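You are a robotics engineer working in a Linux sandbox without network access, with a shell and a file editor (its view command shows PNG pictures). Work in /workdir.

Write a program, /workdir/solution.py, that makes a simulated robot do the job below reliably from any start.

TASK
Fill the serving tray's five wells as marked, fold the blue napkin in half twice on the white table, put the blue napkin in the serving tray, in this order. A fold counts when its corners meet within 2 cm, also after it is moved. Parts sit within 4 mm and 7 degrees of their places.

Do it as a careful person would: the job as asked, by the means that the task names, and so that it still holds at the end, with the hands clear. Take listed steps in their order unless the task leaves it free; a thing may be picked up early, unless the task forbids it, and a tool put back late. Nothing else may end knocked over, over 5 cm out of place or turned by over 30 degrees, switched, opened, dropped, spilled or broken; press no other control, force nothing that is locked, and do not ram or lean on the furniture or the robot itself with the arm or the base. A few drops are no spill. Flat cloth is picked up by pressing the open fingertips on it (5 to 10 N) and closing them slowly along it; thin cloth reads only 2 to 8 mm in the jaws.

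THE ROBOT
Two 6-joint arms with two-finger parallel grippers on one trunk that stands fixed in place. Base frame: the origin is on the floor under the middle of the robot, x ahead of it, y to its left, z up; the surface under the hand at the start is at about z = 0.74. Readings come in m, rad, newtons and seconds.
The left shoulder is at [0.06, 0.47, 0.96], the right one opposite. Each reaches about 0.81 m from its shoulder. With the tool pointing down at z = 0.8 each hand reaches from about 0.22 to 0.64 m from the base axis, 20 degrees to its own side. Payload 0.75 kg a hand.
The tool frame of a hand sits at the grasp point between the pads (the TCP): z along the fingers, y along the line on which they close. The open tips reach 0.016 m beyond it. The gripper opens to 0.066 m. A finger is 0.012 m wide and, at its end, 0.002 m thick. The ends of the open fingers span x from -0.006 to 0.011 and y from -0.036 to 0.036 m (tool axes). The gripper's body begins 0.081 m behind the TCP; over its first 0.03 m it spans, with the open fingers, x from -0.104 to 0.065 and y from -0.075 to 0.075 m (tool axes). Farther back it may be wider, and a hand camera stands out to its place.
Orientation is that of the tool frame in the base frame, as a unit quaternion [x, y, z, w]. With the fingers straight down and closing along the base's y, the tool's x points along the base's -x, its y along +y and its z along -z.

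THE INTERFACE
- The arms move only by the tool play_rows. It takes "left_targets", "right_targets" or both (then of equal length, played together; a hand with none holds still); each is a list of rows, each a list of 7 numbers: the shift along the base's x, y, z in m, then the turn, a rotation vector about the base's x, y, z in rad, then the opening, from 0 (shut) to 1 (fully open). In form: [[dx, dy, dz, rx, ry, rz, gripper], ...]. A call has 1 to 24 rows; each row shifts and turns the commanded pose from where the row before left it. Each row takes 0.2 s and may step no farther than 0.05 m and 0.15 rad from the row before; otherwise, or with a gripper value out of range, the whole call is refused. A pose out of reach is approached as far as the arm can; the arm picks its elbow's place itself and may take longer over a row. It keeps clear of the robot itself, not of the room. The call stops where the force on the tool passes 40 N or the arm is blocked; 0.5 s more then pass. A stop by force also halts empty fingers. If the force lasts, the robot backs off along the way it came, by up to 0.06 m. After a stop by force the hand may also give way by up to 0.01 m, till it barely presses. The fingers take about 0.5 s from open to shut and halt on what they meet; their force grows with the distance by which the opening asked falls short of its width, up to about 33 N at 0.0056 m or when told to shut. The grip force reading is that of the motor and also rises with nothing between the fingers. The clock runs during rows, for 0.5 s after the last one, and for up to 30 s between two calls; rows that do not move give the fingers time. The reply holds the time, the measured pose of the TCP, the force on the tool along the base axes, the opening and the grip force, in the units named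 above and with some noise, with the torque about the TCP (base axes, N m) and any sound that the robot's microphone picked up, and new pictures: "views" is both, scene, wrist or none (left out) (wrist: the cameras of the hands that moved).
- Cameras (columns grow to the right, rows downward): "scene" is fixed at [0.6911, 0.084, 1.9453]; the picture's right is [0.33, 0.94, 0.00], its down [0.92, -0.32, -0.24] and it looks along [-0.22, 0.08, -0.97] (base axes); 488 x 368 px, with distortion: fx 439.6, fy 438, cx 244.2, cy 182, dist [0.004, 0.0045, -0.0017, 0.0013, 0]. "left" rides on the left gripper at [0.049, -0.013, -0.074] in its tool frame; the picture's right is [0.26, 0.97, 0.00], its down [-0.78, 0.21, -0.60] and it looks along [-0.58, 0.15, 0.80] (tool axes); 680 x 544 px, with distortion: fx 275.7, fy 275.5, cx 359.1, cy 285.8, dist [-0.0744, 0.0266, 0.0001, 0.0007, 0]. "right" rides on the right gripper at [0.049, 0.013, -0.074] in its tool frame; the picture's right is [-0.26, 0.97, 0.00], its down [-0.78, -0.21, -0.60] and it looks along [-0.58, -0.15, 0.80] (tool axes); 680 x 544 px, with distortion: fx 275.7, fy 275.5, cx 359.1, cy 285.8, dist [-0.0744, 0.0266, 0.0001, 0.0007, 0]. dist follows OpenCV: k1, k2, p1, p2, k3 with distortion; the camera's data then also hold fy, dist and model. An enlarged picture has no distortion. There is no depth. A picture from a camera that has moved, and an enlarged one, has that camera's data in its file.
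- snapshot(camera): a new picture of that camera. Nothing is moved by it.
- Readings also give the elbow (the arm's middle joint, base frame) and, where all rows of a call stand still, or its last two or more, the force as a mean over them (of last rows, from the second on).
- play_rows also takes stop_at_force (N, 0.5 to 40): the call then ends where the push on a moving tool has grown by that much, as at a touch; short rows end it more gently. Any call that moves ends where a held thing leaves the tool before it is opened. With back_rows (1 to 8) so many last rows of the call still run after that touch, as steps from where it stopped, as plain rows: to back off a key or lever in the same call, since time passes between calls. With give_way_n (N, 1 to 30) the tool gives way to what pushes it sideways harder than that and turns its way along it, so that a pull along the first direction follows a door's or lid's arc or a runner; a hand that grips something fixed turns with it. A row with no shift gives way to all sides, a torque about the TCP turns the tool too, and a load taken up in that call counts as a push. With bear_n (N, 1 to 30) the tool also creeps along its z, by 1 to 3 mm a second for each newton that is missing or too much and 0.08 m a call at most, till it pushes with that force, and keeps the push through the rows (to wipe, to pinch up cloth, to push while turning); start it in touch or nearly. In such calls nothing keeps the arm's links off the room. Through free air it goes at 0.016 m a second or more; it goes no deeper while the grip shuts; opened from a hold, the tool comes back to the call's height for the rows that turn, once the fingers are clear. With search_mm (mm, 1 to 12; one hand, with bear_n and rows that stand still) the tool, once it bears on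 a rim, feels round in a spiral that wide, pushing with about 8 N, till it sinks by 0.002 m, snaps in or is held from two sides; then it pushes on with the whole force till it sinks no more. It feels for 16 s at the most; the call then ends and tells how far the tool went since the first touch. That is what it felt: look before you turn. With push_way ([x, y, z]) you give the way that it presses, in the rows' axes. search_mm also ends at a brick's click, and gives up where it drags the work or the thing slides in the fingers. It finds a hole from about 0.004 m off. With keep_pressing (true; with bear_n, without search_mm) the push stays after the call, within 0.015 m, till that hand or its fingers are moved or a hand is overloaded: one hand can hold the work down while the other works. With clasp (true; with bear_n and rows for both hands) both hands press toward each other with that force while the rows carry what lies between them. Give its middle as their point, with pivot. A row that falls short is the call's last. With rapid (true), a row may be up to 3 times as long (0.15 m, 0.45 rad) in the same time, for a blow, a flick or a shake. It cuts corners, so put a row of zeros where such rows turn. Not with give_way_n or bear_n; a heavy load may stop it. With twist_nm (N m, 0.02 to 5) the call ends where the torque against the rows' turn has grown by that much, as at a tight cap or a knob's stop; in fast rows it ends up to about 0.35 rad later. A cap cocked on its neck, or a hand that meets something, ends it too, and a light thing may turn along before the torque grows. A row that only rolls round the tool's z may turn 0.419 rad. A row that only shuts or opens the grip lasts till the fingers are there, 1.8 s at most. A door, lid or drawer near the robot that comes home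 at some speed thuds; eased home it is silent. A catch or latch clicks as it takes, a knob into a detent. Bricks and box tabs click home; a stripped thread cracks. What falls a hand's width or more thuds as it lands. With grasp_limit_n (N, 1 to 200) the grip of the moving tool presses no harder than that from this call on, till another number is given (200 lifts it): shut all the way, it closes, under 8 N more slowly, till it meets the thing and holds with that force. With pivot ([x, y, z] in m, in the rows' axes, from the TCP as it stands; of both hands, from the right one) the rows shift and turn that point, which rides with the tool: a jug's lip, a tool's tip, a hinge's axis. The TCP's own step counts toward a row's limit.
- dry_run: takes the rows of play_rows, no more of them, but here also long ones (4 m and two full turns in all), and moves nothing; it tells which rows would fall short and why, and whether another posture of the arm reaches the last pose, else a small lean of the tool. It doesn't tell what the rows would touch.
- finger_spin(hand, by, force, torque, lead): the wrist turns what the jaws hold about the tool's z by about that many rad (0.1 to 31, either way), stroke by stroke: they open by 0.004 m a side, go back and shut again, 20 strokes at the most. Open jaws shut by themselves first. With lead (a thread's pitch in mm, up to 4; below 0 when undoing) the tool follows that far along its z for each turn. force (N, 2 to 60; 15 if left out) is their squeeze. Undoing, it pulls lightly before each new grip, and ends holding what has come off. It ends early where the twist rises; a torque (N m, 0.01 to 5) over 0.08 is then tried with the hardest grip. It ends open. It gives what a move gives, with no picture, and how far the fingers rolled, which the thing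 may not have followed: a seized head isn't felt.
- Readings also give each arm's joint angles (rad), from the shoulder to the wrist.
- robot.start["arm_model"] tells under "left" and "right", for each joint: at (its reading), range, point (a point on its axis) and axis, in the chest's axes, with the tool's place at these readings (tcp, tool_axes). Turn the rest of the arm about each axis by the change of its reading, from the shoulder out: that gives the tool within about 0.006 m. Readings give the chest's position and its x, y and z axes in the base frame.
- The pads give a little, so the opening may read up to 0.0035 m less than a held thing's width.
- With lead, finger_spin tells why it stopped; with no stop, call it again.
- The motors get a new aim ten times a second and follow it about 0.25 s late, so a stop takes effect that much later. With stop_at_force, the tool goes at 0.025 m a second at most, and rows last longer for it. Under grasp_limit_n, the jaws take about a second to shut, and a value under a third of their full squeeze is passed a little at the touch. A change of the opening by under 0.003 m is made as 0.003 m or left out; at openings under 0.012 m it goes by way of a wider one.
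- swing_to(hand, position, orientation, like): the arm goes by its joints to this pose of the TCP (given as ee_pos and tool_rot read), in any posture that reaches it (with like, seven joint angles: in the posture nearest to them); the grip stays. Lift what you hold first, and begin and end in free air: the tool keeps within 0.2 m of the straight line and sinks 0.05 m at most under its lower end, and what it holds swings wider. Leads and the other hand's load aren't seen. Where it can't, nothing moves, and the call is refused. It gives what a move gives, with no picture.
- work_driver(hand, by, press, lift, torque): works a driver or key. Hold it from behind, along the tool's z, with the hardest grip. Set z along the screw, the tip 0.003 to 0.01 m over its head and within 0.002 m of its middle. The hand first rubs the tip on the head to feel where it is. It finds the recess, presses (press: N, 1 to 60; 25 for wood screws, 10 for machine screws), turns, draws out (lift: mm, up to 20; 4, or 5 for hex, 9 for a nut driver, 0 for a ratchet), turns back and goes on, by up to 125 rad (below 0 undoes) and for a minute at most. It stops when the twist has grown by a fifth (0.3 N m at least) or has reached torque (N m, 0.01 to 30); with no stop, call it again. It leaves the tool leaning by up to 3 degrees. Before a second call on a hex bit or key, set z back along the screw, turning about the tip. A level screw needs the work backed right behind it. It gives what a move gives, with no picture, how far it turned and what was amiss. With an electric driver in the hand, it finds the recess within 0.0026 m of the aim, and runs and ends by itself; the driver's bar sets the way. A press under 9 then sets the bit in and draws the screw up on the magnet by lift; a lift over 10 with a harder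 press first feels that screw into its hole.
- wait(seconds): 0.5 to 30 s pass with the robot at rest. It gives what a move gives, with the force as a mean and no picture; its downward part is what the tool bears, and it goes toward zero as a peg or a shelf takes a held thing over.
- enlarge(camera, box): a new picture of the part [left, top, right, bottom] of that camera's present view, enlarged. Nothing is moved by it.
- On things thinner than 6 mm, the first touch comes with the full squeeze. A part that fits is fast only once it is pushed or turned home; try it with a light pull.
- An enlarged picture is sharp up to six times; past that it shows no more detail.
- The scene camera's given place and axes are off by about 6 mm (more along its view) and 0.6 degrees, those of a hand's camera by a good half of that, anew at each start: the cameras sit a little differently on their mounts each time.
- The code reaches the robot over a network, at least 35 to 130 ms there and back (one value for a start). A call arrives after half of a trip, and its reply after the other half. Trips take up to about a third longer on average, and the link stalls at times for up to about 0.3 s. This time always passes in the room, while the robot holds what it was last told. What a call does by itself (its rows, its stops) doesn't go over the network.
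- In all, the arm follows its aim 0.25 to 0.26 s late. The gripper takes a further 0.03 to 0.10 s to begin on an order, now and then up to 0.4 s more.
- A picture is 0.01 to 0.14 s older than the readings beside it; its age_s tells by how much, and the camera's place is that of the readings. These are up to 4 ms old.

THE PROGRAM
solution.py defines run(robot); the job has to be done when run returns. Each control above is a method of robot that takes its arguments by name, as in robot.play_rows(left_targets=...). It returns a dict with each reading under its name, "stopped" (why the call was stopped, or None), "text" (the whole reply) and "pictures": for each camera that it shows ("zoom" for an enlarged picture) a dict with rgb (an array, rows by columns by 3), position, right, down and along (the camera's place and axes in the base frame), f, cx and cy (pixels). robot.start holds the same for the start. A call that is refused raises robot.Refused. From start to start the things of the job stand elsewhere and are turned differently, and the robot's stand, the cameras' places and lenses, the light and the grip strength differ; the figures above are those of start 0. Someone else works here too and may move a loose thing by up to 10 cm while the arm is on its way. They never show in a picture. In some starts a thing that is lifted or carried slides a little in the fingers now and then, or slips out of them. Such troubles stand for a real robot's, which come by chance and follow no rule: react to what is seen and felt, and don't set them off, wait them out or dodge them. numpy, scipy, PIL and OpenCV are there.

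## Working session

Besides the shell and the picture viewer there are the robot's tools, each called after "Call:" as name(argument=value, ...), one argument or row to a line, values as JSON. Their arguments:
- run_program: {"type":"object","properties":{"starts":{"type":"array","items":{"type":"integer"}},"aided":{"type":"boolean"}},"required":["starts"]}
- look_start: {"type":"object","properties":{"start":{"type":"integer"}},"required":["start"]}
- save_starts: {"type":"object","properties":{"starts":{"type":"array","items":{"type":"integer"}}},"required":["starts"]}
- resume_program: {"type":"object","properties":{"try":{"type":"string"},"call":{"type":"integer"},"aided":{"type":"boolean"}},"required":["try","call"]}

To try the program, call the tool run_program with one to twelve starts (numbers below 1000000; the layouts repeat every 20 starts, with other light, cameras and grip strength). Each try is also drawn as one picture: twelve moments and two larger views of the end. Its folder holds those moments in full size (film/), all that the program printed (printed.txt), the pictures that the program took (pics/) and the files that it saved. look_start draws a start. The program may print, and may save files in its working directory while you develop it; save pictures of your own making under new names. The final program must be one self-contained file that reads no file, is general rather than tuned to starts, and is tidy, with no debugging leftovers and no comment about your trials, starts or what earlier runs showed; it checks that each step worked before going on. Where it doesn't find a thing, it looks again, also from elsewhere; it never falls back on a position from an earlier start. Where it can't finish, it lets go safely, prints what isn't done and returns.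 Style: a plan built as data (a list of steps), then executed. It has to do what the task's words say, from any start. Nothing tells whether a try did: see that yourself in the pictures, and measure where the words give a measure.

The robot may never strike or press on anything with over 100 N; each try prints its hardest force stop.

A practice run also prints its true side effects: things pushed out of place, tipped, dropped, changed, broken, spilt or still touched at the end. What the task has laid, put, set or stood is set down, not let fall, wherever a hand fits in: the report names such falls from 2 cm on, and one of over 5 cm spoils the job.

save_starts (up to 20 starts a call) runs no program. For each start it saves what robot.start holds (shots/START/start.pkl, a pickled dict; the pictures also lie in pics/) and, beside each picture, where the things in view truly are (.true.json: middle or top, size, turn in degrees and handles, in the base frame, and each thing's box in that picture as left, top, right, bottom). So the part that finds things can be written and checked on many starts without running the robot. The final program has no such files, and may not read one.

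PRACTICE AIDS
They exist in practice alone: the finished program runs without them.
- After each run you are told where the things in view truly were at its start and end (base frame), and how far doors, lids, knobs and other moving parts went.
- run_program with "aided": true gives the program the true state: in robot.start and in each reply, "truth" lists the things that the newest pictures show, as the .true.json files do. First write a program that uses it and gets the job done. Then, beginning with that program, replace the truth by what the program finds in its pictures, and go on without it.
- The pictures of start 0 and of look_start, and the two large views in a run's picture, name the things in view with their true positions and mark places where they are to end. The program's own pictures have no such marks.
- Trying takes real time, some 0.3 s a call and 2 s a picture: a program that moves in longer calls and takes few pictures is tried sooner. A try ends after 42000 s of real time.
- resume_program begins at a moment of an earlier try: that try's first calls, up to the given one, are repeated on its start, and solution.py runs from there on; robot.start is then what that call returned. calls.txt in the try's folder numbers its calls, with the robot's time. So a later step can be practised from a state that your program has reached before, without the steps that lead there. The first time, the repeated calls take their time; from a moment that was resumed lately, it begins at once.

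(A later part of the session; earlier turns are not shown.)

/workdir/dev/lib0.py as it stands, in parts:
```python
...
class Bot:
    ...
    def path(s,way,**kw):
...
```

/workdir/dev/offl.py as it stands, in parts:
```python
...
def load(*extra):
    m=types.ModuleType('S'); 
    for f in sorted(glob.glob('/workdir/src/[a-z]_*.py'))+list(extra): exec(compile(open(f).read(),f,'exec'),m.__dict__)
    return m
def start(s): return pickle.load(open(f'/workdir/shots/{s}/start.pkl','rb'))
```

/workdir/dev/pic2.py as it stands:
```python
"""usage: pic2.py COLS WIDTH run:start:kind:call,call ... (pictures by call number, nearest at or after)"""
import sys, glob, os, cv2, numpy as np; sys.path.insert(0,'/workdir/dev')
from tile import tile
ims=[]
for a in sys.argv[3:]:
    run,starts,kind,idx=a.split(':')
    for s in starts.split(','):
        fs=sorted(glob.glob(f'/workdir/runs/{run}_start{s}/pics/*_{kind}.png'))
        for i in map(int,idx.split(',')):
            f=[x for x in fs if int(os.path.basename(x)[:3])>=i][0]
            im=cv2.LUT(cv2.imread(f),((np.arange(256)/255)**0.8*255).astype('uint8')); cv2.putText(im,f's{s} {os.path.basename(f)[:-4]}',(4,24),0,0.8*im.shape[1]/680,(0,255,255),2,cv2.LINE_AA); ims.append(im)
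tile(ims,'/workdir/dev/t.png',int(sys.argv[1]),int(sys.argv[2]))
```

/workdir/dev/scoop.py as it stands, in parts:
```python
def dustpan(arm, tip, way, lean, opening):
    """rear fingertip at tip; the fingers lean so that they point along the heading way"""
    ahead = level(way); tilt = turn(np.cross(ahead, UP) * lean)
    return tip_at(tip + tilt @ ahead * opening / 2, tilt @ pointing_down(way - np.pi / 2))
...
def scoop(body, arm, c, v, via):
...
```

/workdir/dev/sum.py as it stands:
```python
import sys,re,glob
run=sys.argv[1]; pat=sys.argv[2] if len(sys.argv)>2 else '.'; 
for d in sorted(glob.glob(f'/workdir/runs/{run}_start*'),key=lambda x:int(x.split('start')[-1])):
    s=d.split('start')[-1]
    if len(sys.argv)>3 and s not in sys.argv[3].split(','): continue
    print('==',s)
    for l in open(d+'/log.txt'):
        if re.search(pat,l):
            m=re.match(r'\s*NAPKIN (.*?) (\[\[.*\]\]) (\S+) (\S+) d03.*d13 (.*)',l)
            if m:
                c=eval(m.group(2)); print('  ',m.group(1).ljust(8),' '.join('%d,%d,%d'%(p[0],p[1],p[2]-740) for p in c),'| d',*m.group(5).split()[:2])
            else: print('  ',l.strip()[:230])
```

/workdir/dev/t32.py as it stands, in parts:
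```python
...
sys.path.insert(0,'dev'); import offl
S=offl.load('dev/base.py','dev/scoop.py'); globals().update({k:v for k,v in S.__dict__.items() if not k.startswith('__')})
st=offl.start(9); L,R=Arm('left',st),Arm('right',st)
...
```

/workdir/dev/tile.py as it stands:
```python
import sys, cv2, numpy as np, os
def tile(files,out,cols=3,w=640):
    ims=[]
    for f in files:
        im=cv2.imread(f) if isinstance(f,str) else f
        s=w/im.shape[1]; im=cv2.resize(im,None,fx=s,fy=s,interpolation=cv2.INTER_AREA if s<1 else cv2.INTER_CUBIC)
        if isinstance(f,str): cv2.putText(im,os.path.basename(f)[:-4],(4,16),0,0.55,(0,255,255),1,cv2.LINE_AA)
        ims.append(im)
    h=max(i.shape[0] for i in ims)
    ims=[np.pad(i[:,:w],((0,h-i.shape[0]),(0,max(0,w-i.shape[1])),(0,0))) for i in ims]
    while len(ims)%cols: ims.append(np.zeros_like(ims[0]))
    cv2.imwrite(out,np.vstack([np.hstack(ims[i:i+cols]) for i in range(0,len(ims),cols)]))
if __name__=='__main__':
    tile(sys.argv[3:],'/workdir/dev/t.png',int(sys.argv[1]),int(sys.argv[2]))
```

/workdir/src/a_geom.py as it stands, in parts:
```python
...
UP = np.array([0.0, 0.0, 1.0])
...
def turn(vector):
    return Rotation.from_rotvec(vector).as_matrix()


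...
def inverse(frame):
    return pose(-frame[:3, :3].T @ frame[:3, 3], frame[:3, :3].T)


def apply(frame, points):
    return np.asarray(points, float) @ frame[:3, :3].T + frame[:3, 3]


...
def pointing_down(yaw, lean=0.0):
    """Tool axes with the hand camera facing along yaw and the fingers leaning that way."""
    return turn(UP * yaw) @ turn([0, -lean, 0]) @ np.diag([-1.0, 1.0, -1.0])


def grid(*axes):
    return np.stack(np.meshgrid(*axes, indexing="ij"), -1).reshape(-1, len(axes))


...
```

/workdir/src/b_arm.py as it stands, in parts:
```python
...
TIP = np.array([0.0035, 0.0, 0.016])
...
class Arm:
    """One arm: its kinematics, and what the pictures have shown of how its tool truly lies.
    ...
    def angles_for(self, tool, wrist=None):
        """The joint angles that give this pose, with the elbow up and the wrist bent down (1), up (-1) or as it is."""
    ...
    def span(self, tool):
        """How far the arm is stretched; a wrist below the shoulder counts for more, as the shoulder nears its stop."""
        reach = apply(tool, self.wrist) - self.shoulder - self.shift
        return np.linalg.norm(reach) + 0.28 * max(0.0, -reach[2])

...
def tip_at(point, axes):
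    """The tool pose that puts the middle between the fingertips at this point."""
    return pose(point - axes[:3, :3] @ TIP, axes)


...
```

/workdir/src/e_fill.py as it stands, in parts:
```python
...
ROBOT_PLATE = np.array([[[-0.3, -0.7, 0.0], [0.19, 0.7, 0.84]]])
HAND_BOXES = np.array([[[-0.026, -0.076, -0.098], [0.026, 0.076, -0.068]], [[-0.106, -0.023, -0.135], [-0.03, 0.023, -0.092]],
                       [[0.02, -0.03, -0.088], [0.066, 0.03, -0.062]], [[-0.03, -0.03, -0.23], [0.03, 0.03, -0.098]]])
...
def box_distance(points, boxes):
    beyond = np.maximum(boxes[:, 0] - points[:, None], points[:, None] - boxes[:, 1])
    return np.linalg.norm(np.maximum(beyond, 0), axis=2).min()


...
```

```bash
cd /workdir && python3 dev/sum.py 025 'corner across|^HELD|AT laid tip off.*top 0.7[6-9].*w [12]|NAPKIN (drawn|opened|fold2)|lean [0-9]' | grep -v VARIANT | awk '/^==/{print; n=0; next} {print}' | cut -c1-170 | head -130
```

```text
== 1
   AT laid tip off [0. 0. 0.] corners [[158, -40, 1], [159, 325, 1], [159, 330, 1], [149, -34, 2]] top 0.771 w 1.6
   corner across, depth 25.198019648440976 11.505990257341962
   HELD [[29, 8, 3], [21, 7, 2]] w 1.8
   HELD [[34, 0, 2], [25, 2, 3]] w 1.8
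   HELD [[36, -1, 2], [25, 5, 2]] w 1.8
   drawn    502,50,177 550,-58,1 552,-64,1 493,46,172 | d 11 6
   AT laid tip off [ 7.6  6.4 36.2] corners [[18, -11, 58], [25, 11, 1], [26, 17, 1], [12, -4, 54]] top 0.798 w 1.8
   lean 66.07630228687967
   opened   579,-108,4 560,-73,0 562,-79,1 569,-111,5 | d 10 6
   fold2    579,-108,3 560,-73,0 562,-79,1 569,-111,4 | d 10 6
   opened   548,-114,1 571,-50,1 573,-56,1 536,-116,1 | d 12 6
== 2
   AT laid tip off [0. 0. 0.] corners [[152, -34, 1], [138, 331, 1], [137, 333, 1], [133, -34, 2]] top 0.779 w 1.8
   corner across, depth 128.48284149465414 -26.897444311648123
   HELD [[90, 24, 102], [79, 19, 92]] w 1.8
== 3
   AT laid tip off [0. 0. 0.] corners [[150, -38, 1], [151, 323, 1], [151, 325, 2], [135, -36, 2]] top 0.766 w 1.6
   corner across, depth 50.51568637474564 20.822114826393275
   HELD [[57, -2, 16], [45, 7, 9]] w 2.1
   HELD [[59, 0, 10], [47, 3, 6]] w 2.1
   HELD [[60, -12, 9], [48, 1, 6]] w 2.1
   drawn    542,70,169 543,-65,1 545,-67,2 530,53,168 | d 21 3
   AT laid tip off [ 4.5  0.4 16.8] corners [[51, -15, 46], [47, 23, 1], [48, 26, 2], [39, 0, 46]] top 0.786 w 2.1
   lean 45.99498183040917
   opened   553,-101,9 541,-83,1 542,-86,2 538,-102,9 | d 15 3
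   fold2    552,-102,2 540,-83,1 541,-86,1 537,-102,1 | d 15 3
   opened   440,-137,1 537,-80,1 538,-83,2 420,-128,1 | d 22 3
== 5
   AT laid tip off [0. 0. 0.] corners [[161, -41, 1], [159, 323, 1], [159, 326, 1], [145, -38, 2]] top 0.766 w 1.5
   corner across, depth 37.911490665904125 31.906078059628822
   HELD [[57, 6, 2], [42, 15, -5]] w 1.9
   HELD [[58, 2, -2], [45, 1, -4]] w 1.9
   HELD [[50, -27, -5], [40, -14, -7]] w 1.9
   drawn    531,66,178 560,-50,1 560,-54,1 517,61,175 | d 15 4
   AT laid tip off [ 2.7 -0.4 12.2] corners [[41, -12, 48], [36, 31, 1], [35, 35, 1], [27, -2, 44]] top 0.788 w 1.9
   lean 45.352100382163975
   opened   579,-69,1 561,-66,1 560,-70,1 564,-72,2 | d 15 4
   fold2    579,-69,1 561,-66,1 560,-70,1 564,-72,2 | d 15 4
   opened   444,-135,1 563,-61,1 562,-66,1 569,-66,3 | d 143 5
== 7
   AT laid tip off [0. 0. 0.] corners [[161, -35, 1], [158, 330, 1], [157, 333, 2], [148, -30, 2]] top 0.769 w 1.6
   corner across, depth 39.04030955720318 23.600529514099538
   HELD [[53, 1, 9], [42, 10, 3]] w 2.0
   HELD [[53, -3, 7], [43, -1, 4]] w 2.0
   HELD [[46, -25, 2], [40, -8, 3]] w 2.0
   drawn    527,56,192 548,-41,1 547,-45,1 516,50,188 | d 13 4
   AT laid tip off [ 3.6  2.2 15.5] corners [[44, -4, 44], [41, 13, 1], [40, 17, 3], [31, 10, 39]] top 0.784 w 2.0
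   lean 42.59585219365149
   opened   562,-74,22 552,-53,1 551,-58,1 548,-76,21 | d 14 5
   fold2    560,-77,4 550,-52,1 548,-56,1 546,-79,3 | d 14 4
   opened   551,-69,1 551,-42,1 549,-46,1 537,-71,1 | d 14 4
== 8
   AT laid tip off [0. 0. 0.] corners [[157, -43, 1], [157, 318, 1], [154, 322, 1], [135, -39, 2]] top 0.762 w 1.9
   corner across, depth 24.342597051189212 12.84953064710322
   HELD [[34, 5, 4], [20, 2, -5]] w 1.9
   HELD [[35, -1, 3], [19, 1, -4]] w 1.9
   HELD [[35, -4, 3], [18, 1, -5]] w 1.9
   drawn    510,51,183 552,-55,1 551,-57,1 492,45,182 | d 19 2
   AT laid tip off [ 6.6  9.1 38.5] corners [[25, -16, 59], [25, 7, 1], [25, 9, 1], [9, -9, 54]] top 0.799 w 1.9
   lean 66.61860846924984
   opened   584,-99,3 559,-68,1 559,-70,1 563,-107,8 | d 23 2
   fold2    574,-104,3 551,-71,0 551,-73,1 553,-110,8 | d 22 2
   opened   554,-84,1 553,-35,1 553,-37,1 519,-95,1 | d 37 2
== 9
   AT laid tip off [0. 0. 0.] corners [[155, -43, 1], [163, 321, 1], [161, 326, 1], [145, -36, 2]] top 0.773 w 1.9
   corner across, depth 44.9652227193062 23.77359949990067
   HELD [[53, 11, -2], [38, 23, -5]] w 2.2
   HELD [[56, 3, -6], [47, 7, -5]] w 1.9
   HELD [[50, -25, -9], [44, -14, -6]] w 1.9
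   drawn    528,65,172 544,-65,1 542,-71,1 520,52,167 | d 16 6
   AT laid tip off [ 3.5  1.6 13.4] corners [[44, -12, 49], [47, 25, 1], [45, 31, 1], [34, 4, 46]] top 0.789 w 1.9
   lean 38.291219678403536
   opened   556,-93,5 546,-81,1 544,-86,1 550,-93,5 | d 6 5
   fold2    555,-93,1 545,-81,1 543,-86,1 550,-92,1 | d 5 5
   opened   513,-109,1 539,-82,1 537,-88,1 503,-104,1 | d 11 6
== 10
   AT laid tip off [0. 0. 0.] corners [[163, -31, 1], [144, 334, 1], [147, 336, 2], [154, -31, 2]] top 0.77 w 2.0
   corner across, depth 43.20019417325449 26.77782944387773
   HELD [[57, -5, 0], [44, 17, -7]] w 2.0
   HELD [[59, 2, -3], [48, 5, -7]] w 2.0
   HELD [[31, -38, -7], [41, -18, -11]] w 2.0
   drawn    510,83,166 541,-64,1 544,-65,2 513,64,170 | d 20 3
   AT laid tip off [ 4.9  2.4 15. ] corners [[40, -31, 34], [37, 23, 1], [40, 26, 2], [33, 0, 47]] top 0.787 w 2.0
   lean 38.26731596682175
   opened   556,-90,14 539,-75,1 541,-77,2 546,-94,11 | d 11 3
   fold2    556,-91,6 538,-75,1 541,-77,1 546,-94,4 | d 11 4
   opened   443,-145,4 538,-69,1 541,-71,2 424,-141,3 | d 19 4
== 11
   AT laid tip off [0. 0. 0.] corners [[154, -42, 1], [151, 318, 1], [154, 321, 2], [141, -38, 2]] top 0.769 w 2.0
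   corner across, depth 48.368657426925985 23.063226568500575
   HELD [[52, 14, 1], [38, 24, -2]] w 2.0
   HELD [[53, 6, -2], [45, 6, -3]] w 2.0
   HELD [[53, -13, -3], [41, -9, -5]] w 2.0
   drawn    519,59,182 534,-60,1 536,-64,2 509,47,181 | d 16 5
   AT laid tip off [ 4.6 -1.  14.5] corners [[47, -3, 43], [46, 13, 1], [48, 17, 2], [36, 6, 36]] top 0.783 w 2.0
   lean 32.45949381251213
   opened   536,-84,6 533,-62,1 535,-66,2 524,-87,8 | d 13 5
   fold2    535,-84,3 532,-62,1 534,-66,2 523,-87,3 | d 12 5
   opened   532,-69,2 535,-45,1 537,-48,2 519,-72,1 | d 13 4
== 12
   AT laid tip off [0. 0. 0.] corners [[157, -43, 1], [158, 319, 1], [157, 322, 1], [140, -40, 2]] top 0.764 w 1.7
   corner across, depth 47.22455945397081 29.858713629098418
   HELD [[61, 15, -5], [41, 23, -13]] w 2.0
   HELD [[64, -1, -8], [48, 7, -14]] w 2.0
   HELD [[51, -31, -14], [44, -12, -15]] w 2.0
   drawn    534,56,179 547,-46,1 546,-50,1 519,53,175 | d 16 4
   AT laid tip off [ 2.4  0.4 10.4] corners [[51, -7, 50], [47, 23, 1], [46, 26, 1], [36, 2, 46]] top 0.79 w 2.0
   lean 32.23532797921844
   opened   557,-68,1 545,-56,1 544,-59,1 541,-71,3 | d 16 3
   fold2    557,-68,1 545,-56,1 544,-59,1 541,-71,2 | d 16 3
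   opened   539,-71,1 555,-29,1 555,-32,1 523,-73,1 | d 16 3
== 15
   AT laid tip off [0. 0. 0.] corners [[157, -26, 1], [139, 334, 1], [141, 338, 2], [143, -23, 2]] top 0.77 w 1.7
   corner across, depth 47.78956543259675 15.88877722348318
   HELD [[50, 5, 7], [36, 18, 3]] w 2.0
   HELD [[53, 5, 0], [42, 4, 0]] w 2.0
   HELD [[54, -11, -2], [43, -5, -2]] w 2.0
   drawn    535,53,180 537,-73,1 540,-78,2 524,41,179 | d 16 6
   AT laid tip off [ 5.4  3.1 18.5] corners [[43, -14, 44], [46, 3, 1], [49, 8, 2], [30, -9, 42]] top 0.786 w 2.0
   lean 40.13367780125682
   opened   542,-108,28 539,-76,1 541,-81,2 531,-117,13 | d 21 5
   fold2    540,-117,9 537,-76,1 539,-81,1 529,-118,2 | d 13 5
   opened   517,-127,1 534,-77,1 537,-82,2 505,-126,1 | d 12 6
== 19
   AT laid tip off [0. 0. 0.] corners [[162, -45, 1], [164, 313, 1], [163, 317, 1], [149, -41, 2]] top 0.762 w 2.0
   corner across, depth 41.57680310601708 33.30137872015062
   HELD [[57, 14, -10], [39, 21, -15]] w 2.0
   HELD [[60, -2, -11], [48, 3, -14]] w 2.0
   HELD [[44, -35, -15], [39, -20, -15]] w 2.0
```

```bash
cd /workdir && python3 dev/pic2.py 5 390 025:9:left:30,32,34,35,37,38,39,40 025:9:scene:35,38 025:1:left:32,35,37,38,39
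```

```text
(no output)
```

View /workdir/dev/t.png

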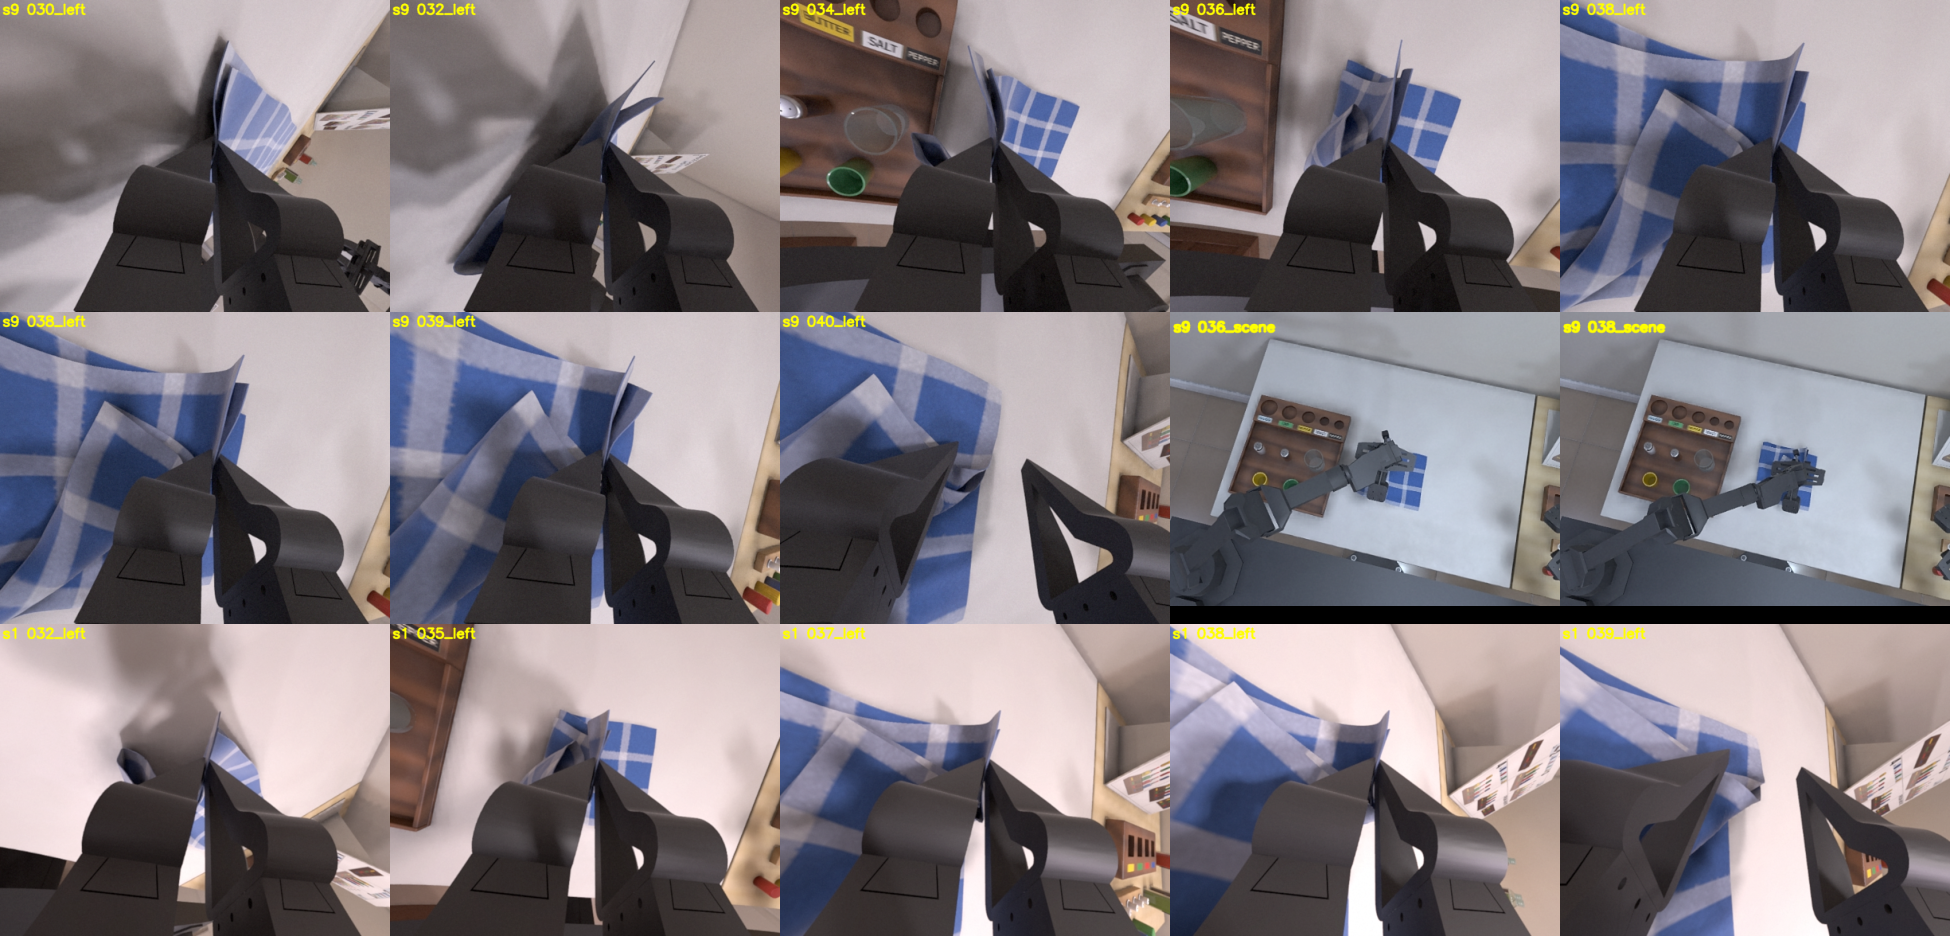

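```bash
cd /workdir && cat > dev/t33.py <<'E'
import sys,numpy as np
sys.path.insert(0,'dev'); import offl
S=offl.load('dev/scoop.py'); globals().update({k:v for k,v in S.__dict__.items() if not k.startswith('__')})
st=offl.start(9); L,R=Arm('left',st),Arm('right',st)
B=np.r_[HAND_BOXES,[[[-0.027,-0.06,-0.068],[0.027,0.06,-0.04]]]]; P=np.concatenate([grid(*np.linspace(lo,hi,5).T) for lo,hi in B])
def clr(a,b): return min(box_distance(apply(inverse(a)@b,P),B),box_distance(apply(inverse(b)@a,P),B))
def flipped(t): return tip_at(apply(t,TIP),t[:3,:3]@turn(UP*np.pi))
def lp(p,way,lean,fl):
    l=dustpan(None,np.array(p),np.radians(way),np.radians(lean),0); return flipped(l) if fl else l
stages=[('pick',(0.503,0.066,0.746),(0.357,0.072,0.742),-74,47),('top',(0.503,0.15,0.93),(0.36,0.14,0.93),-80,35),('top',(0.503,0.15,0.93),(0.36,0.14,0.93),-80,20),('lay',(0.503,-0.02,0.752),(0.36,-0.025,0.755),-75,32),('lay',(0.503,-0.02,0.752),(0.36,-0.025,0.755),-75,45),('lay',(0.503,-0.02,0.752),(0.36,-0.025,0.755),-90,38)]
for fl in (0,1):
  for name,pl,pr,way,lean in stages:
      l=lp(pl,way,lean,fl); print('flipped',fl,name,way,lean,'Lq',np.degrees(L.angles_for(l,-1)).round(),'span',L.span(l).round(3))
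      for tag,yaws in (('across',(75,90,105)),('across-',(255,270,285)),('along',(0,15,30)),('along-',(180,195,210))):
        o=[]
        for lean in (25,35,45,55):
          res=[]
          for yaw in yaws:
            r=tip_at(np.array(pr),pointing_down(np.radians(yaw),np.radians(lean)*(-1 if tag[-1]=='-' else 1)))
            pts=apply(r,P)
            if R.span(r)<0.586 and box_distance(pts,ROBOT_PLATE)>0.005 and pts[:500,2].min()>0.748: res.append((round(clr(l,r)*1e3),yaw,np.degrees(R.angles_for(r,1)[3:]).round().astype(int).tolist()))
          if res: o.append(f'{lean}: {max(res)}')
        print('     ',tag,*o)
E
python3 dev/t33.py
```

```text
flipped 0 pick -74 47 Lq [ 33.  49.  88. -98. -29. -22.] span 0.494
      across 25: (20, 75, [11, 36, -24]) 35: (40, 75, [29, 20, -42]) 45: (58, 75, [87, 13, -100])
      across- 25: (7, 255, [12, 34, 155]) 35: (24, 255, [32, 19, 135])
      along 25: (23, 15, [-25, 53, 66]) 35: (34, 30, [-41, 33, 69]) 45: (52, 30, [-70, 29, 98])
      along- 25: (9, 210, [-22, 42, -129])
flipped 0 top -80 35 Lq [  25.   25.   85. -145.  -54.   18.] span 0.486
      across 35: (37, 75, [10, 54, -17]) 45: (60, 75, [18, 35, -25]) 55: (76, 75, [39, 19, -47])
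      across- 35: (33, 255, [10, 52, 162]) 45: (50, 255, [19, 33, 154]) 55: (68, 255, [43, 18, 130])
      along 45: (53, 30, [-36, 54, 56]) 55: (77, 30, [-54, 45, 74])
      along- 45: (52, 210, [-37, 52, -122]) 55: (69, 210, [-56, 44, -104])
flipped 0 top -80 20 Lq [  30.   30.   72. -163.  -66.   35.] span 0.523
      across 35: (1, 75, [10, 54, -17]) 45: (27, 75, [18, 35, -25]) 55: (51, 75, [39, 19, -47])
      across- 35: (12, 255, [10, 52, 162]) 45: (27, 255, [19, 33, 154]) 55: (44, 255, [43, 18, 130])
      along 45: (35, 30, [-36, 54, 56]) 55: (62, 30, [-54, 45, 74])
      along- 45: (43, 210, [-37, 52, -122]) 55: (62, 195, [-54, 64, -101])
flipped 0 lay -75 32 Lq [  43.   59.   56. -154.  -40.   41.] span 0.567
      across 25: (7, 105, [32, 42, -79]) 35: (18, 75, [60, 16, -80]) 45: (42, 75, [114, 20, -134]) 55: (64, 75, [135, 33, -157])
      across- 25: (0, 285, [33, 41, 99]) 35: (13, 255, [65, 15, 95]) 45: (31, 255, [117, 21, 43])
      along 25: (7, 0, [-32, 46, 85]) 35: (16, 30, [-60, 21, 86]) 45: (39, 30, [-99, 24, 127]) 55: (64, 30, [-121, 35, 150])
      along- 25: (8, 210, [-28, 28, -126]) 35: (24, 210, [-63, 21, -91])
flipped 0 lay -75 45 Lq [  41.   56.   69. -121.  -28.    8.] span 0.546
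      across 25: (27, 75, [22, 26, -41]) 35: (49, 75, [60, 16, -80]) 45: (64, 75, [114, 20, -134]) 55: (75, 75, [135, 33, -157])
      across- 25: (17, 255, [24, 24, 137]) 35: (34, 255, [65, 15, 95]) 45: (51, 255, [117, 21, 43])
      along 25: (30, 30, [-27, 29, 52]) 35: (43, 30, [-60, 21, 86]) 45: (60, 30, [-99, 24, 127]) 55: (71, 30, [-121, 35, 150])
      along- 25: (14, 210, [-28, 28, -126]) 35: (31, 210, [-63, 21, -91])
flipped 0 lay -90 38 Lq [  39.   62.   52. -139.  -47.   16.] span 0.578
      across 25: (34, 75, [22, 26, -41]) 35: (58, 75, [60, 16, -80]) 45: (67, 75, [114, 20, -134]) 55: (74, 75, [135, 33, -157])
      across- 25: (37, 255, [24, 24, 137]) 35: (54, 255, [65, 15, 95]) 45: (71, 255, [117, 21, 43])
      along 25: (42, 15, [-31, 37, 71]) 35: (54, 30, [-60, 21, 86]) 45: (76, 30, [-99, 24, 127]) 55: (93, 30, [-121, 35, 150])
      along- 25: (32, 210, [-28, 28, -126]) 35: (49, 210, [-63, 21, -91])
flipped 1 pick -74 47 Lq [  32.   50.   87. -100.  -30.  159.] span 0.499
      across 25: (33, 75, [11, 36, -24]) 35: (43, 75, [29, 20, -42]) 45: (53, 75, [87, 13, -100])
      across- 25: (38, 255, [12, 34, 155]) 35: (49, 255, [32, 19, 135])
      along 25: (52, 30, [-21, 43, 49]) 35: (73, 30, [-41, 33, 69]) 45: (94, 15, [-60, 44, 100])
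      along- 25: (51, 210, [-22, 42, -129])
flipped 1 top -80 35 Lq [  25.   26.   83. -145.  -55. -162.] span 0.491
      across 35: (50, 75, [10, 54, -17]) 45: (61, 75, [18, 35, -25]) 55: (72, 75, [39, 19, -47])
      across- 35: (54, 255, [10, 52, 162]) 45: (66, 255, [19, 33, 154]) 55: (78, 255, [43, 18, 130])
      along 45: (96, 30, [-36, 54, 56]) 55: (108, 30, [-54, 45, 74])
      along- 45: (90, 210, [-37, 52, -122]) 55: (109, 195, [-54, 64, -101])
flipped 1 top -80 20 Lq [  30.   31.   70. -163.  -67. -145.] span 0.528
      across 35: (38, 75, [10, 54, -17]) 45: (47, 75, [18, 35, -25]) 55: (58, 75, [39, 19, -47])
      across- 35: (44, 255, [10, 52, 162]) 45: (54, 255, [19, 33, 154]) 55: (64, 255, [43, 18, 130])
      along 45: (86, 30, [-36, 54, 56]) 55: (101, 30, [-54, 45, 74])
      along- 45: (83, 210, [-37, 52, -122]) 55: (107, 195, [-54, 64, -101])
flipped 1 lay -75 32 Lq [  42.   60.   54. -154.  -41. -139.] span 0.571
      across 25: (29, 75, [22, 26, -41]) 35: (38, 75, [60, 16, -80]) 45: (48, 75, [114, 20, -134]) 55: (59, 75, [135, 33, -157])
      across- 25: (35, 255, [24, 24, 137]) 35: (45, 255, [65, 15, 95]) 45: (55, 255, [117, 21, 43])
      along 25: (49, 15, [-31, 37, 71]) 35: (70, 15, [-54, 33, 95]) 45: (92, 15, [-78, 36, 119]) 55: (105, 15, [-94, 43, 137])
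      along- 25: (53, 195, [-32, 36, -107]) 35: (66, 210, [-63, 21, -91])
flipped 1 lay -75 45 Lq [  40.   57.   67. -122.  -29. -171.] span 0.55
      across 25: (38, 75, [22, 26, -41]) 35: (49, 75, [60, 16, -80]) 45: (60, 75, [114, 20, -134]) 55: (71, 75, [135, 33, -157])
      across- 25: (42, 255, [24, 24, 137]) 35: (55, 255, [65, 15, 95]) 45: (66, 255, [117, 21, 43])
      along 25: (58, 30, [-27, 29, 52]) 35: (79, 30, [-60, 21, 86]) 45: (95, 15, [-78, 36, 119]) 55: (105, 15, [-94, 43, 137])
      along- 25: (55, 210, [-28, 28, -126]) 35: (73, 210, [-63, 21, -91])
flipped 1 lay -90 38 Lq [  39.   64.   49. -140.  -49. -163.] span 0.584
      across 25: (48, 75, [22, 26, -41]) 35: (59, 75, [60, 16, -80]) 45: (70, 75, [114, 20, -134]) 55: (80, 75, [135, 33, -157])
      across- 25: (51, 255, [24, 24, 137]) 35: (63, 255, [65, 15, 95]) 45: (76, 255, [117, 21, 43])
      along 25: (61, 30, [-27, 29, 52]) 35: (84, 30, [-60, 21, 86]) 45: (105, 15, [-78, 36, 119]) 55: (115, 30, [-121, 35, 150])
      along- 25: (64, 210, [-28, 28, -126]) 35: (81, 210, [-63, 21, -91])
```

```bash
cd /workdir && cat > dev/t33.py <<'E'
import sys,numpy as np
sys.path.insert(0,'dev'); import offl
S=offl.load('dev/scoop.py'); globals().update({k:v for k,v in S.__dict__.items() if not k.startswith('__')})
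st=offl.start(9); L,R=Arm('left',st),Arm('right',st)
B=np.r_[HAND_BOXES,[[[-0.027,-0.06,-0.068],[0.027,0.06,-0.04]]]]; P=np.concatenate([grid(*np.linspace(lo,hi,5).T) for lo,hi in B])
def clr(a,b): return min(box_distance(apply(inverse(a)@b,P),B),box_distance(apply(inverse(b)@a,P),B))
def lp(p,way,lean): return dustpan(None,np.array(p),np.radians(way),np.radians(lean),0)
for name,pl,pr in [('pick',(0.503,0.066,0.746),(0.378,0.063,0.742)),('top',(0.503,0.15,0.93),(0.378,0.147,0.93)),('lay',(0.503,-0.03,0.752),(0.378,-0.03,0.752))]:
  for way,lean in ((-74,47),(-85,47),(-95,47),(-90,40)):
      l=lp(pl,way,lean); o=f'{name} {way} {lean} Lq {np.degrees(L.angles_for(l,-1)).round()} span {L.span(l):.3f} |'
      for yaw in (0,15,30,40,80,90):
          r=tip_at(np.array(pr),pointing_down(np.radians(yaw),np.radians(44)))
          o+=f' {yaw}: {clr(l,r)*1e3:.0f}'
      print(o)
  for yaw in (0,15,30,40,80,90):
      r=tip_at(np.array(pr),pointing_down(np.radians(yaw),np.radians(44))); print('   ',yaw,np.degrees(R.angles_for(r,1)).round(),round(R.span(r),3),round(box_distance(apply(r,P),ROBOT_PLATE),3))
E
python3 dev/t33.py
```

```text
pick -74 47 Lq [ 33.  49.  88. -98. -29. -22.] span 0.494 | 0: 11 15: 27 30: 42 40: 49 80: 50 90: 38
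pick -85 47 Lq [  30.   52.   81. -109.  -39.  -20.] span 0.516 | 0: 33 15: 48 30: 63 40: 70 80: 53 90: 42
pick -95 47 Lq [  29.   56.   73. -118.  -49.  -19.] span 0.539 | 0: 52 15: 66 30: 80 40: 88 80: 56 90: 47
pick -90 40 Lq [  31.   53.   75. -126.  -43.   -6.] span 0.529 | 0: 42 15: 57 30: 63 40: 66 80: 50 90: 36
    0 [ 72.  63.  55. -51.  58.  99.] 0.58 0.042
    15 [ 70.  56.  70. -59.  42.  97.] 0.545 0.041
    30 [ 67.  52.  80. -68.  27.  94.] 0.518 0.046
    40 [ 65.  50.  84. -74.  18.  92.] 0.505 0.055
    80 [ 53.  50.  83.  73.  19. -92.] 0.507 0.097
    90 [ 50.  52.  79.  67.  29. -94.] 0.521 0.112
top -74 47 Lq [  23.   22.   96. -124.  -43.    3.] span 0.447 | 0: 11 15: 27 30: 41 40: 48 80: 49 90: 37
top -85 47 Lq [  21.   26.   89. -126.  -55.   -3.] span 0.471 | 0: 31 15: 47 30: 61 40: 68 80: 52 90: 42
top -95 47 Lq [  20.   30.   81. -129.  -65.   -7.] span 0.496 | 0: 50 15: 65 30: 79 40: 87 80: 55 90: 46
top -90 40 Lq [  22.   28.   82. -137.  -61.    4.] span 0.494 | 0: 41 15: 55 30: 66 40: 69 80: 48 90: 35
    0 [ 75.  73.   0. -40.  92.  67.] 0.653 0.136
    15 [ 73.  72.   0. -36.  82.  54.] 0.618 0.133
    30 [ 71.  53.  38. -32.  57.  51.] 0.59 0.135
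    40 [ 69.  48.  48. -27.  47.  40.] 0.575 0.138
    80 [ 58.  46.  51.  22.  43. -33.] 0.57 0.165
    90 [ 56.  50.  44.  30.  52. -46.] 0.581 0.171
lay -74 47 Lq [  41.   57.   69. -117.  -26.    6.] span 0.549 | 0: 10 15: 27 30: 40 40: 46 80: 47 90: 35
lay -85 47 Lq [  39.   61.   61. -121.  -38.    2.] span 0.567 | 0: 30 15: 45 30: 60 40: 66 80: 50 90: 39
lay -95 47 Lq [  37.   66.   50. -126.  -50.    1.] span 0.588 | 0: 49 15: 63 30: 77 40: 85 80: 53 90: 44
lay -90 40 Lq [  39.   64.   50. -137.  -47.   14.] span 0.583 | 0: 39 15: 54 30: 64 40: 66 80: 47 90: 33
    0 [ 69.  47.  88. -63.  47. 115.] 0.489 0.05
    15 [ 66.  43.  98. -77.  34. 116.] 0.456 0.047
    30 [ 62.  40. 105. -98.  22. 123.] 0.43 0.053
    40 [  59.   38.  107. -121.   15.  136.] 0.419 0.062
    80 [  45.   40.  104.   95.   23. -122.] 0.433 0.097
    90 [  43.   42.   99.   81.   31. -117.] 0.449 0.112
```

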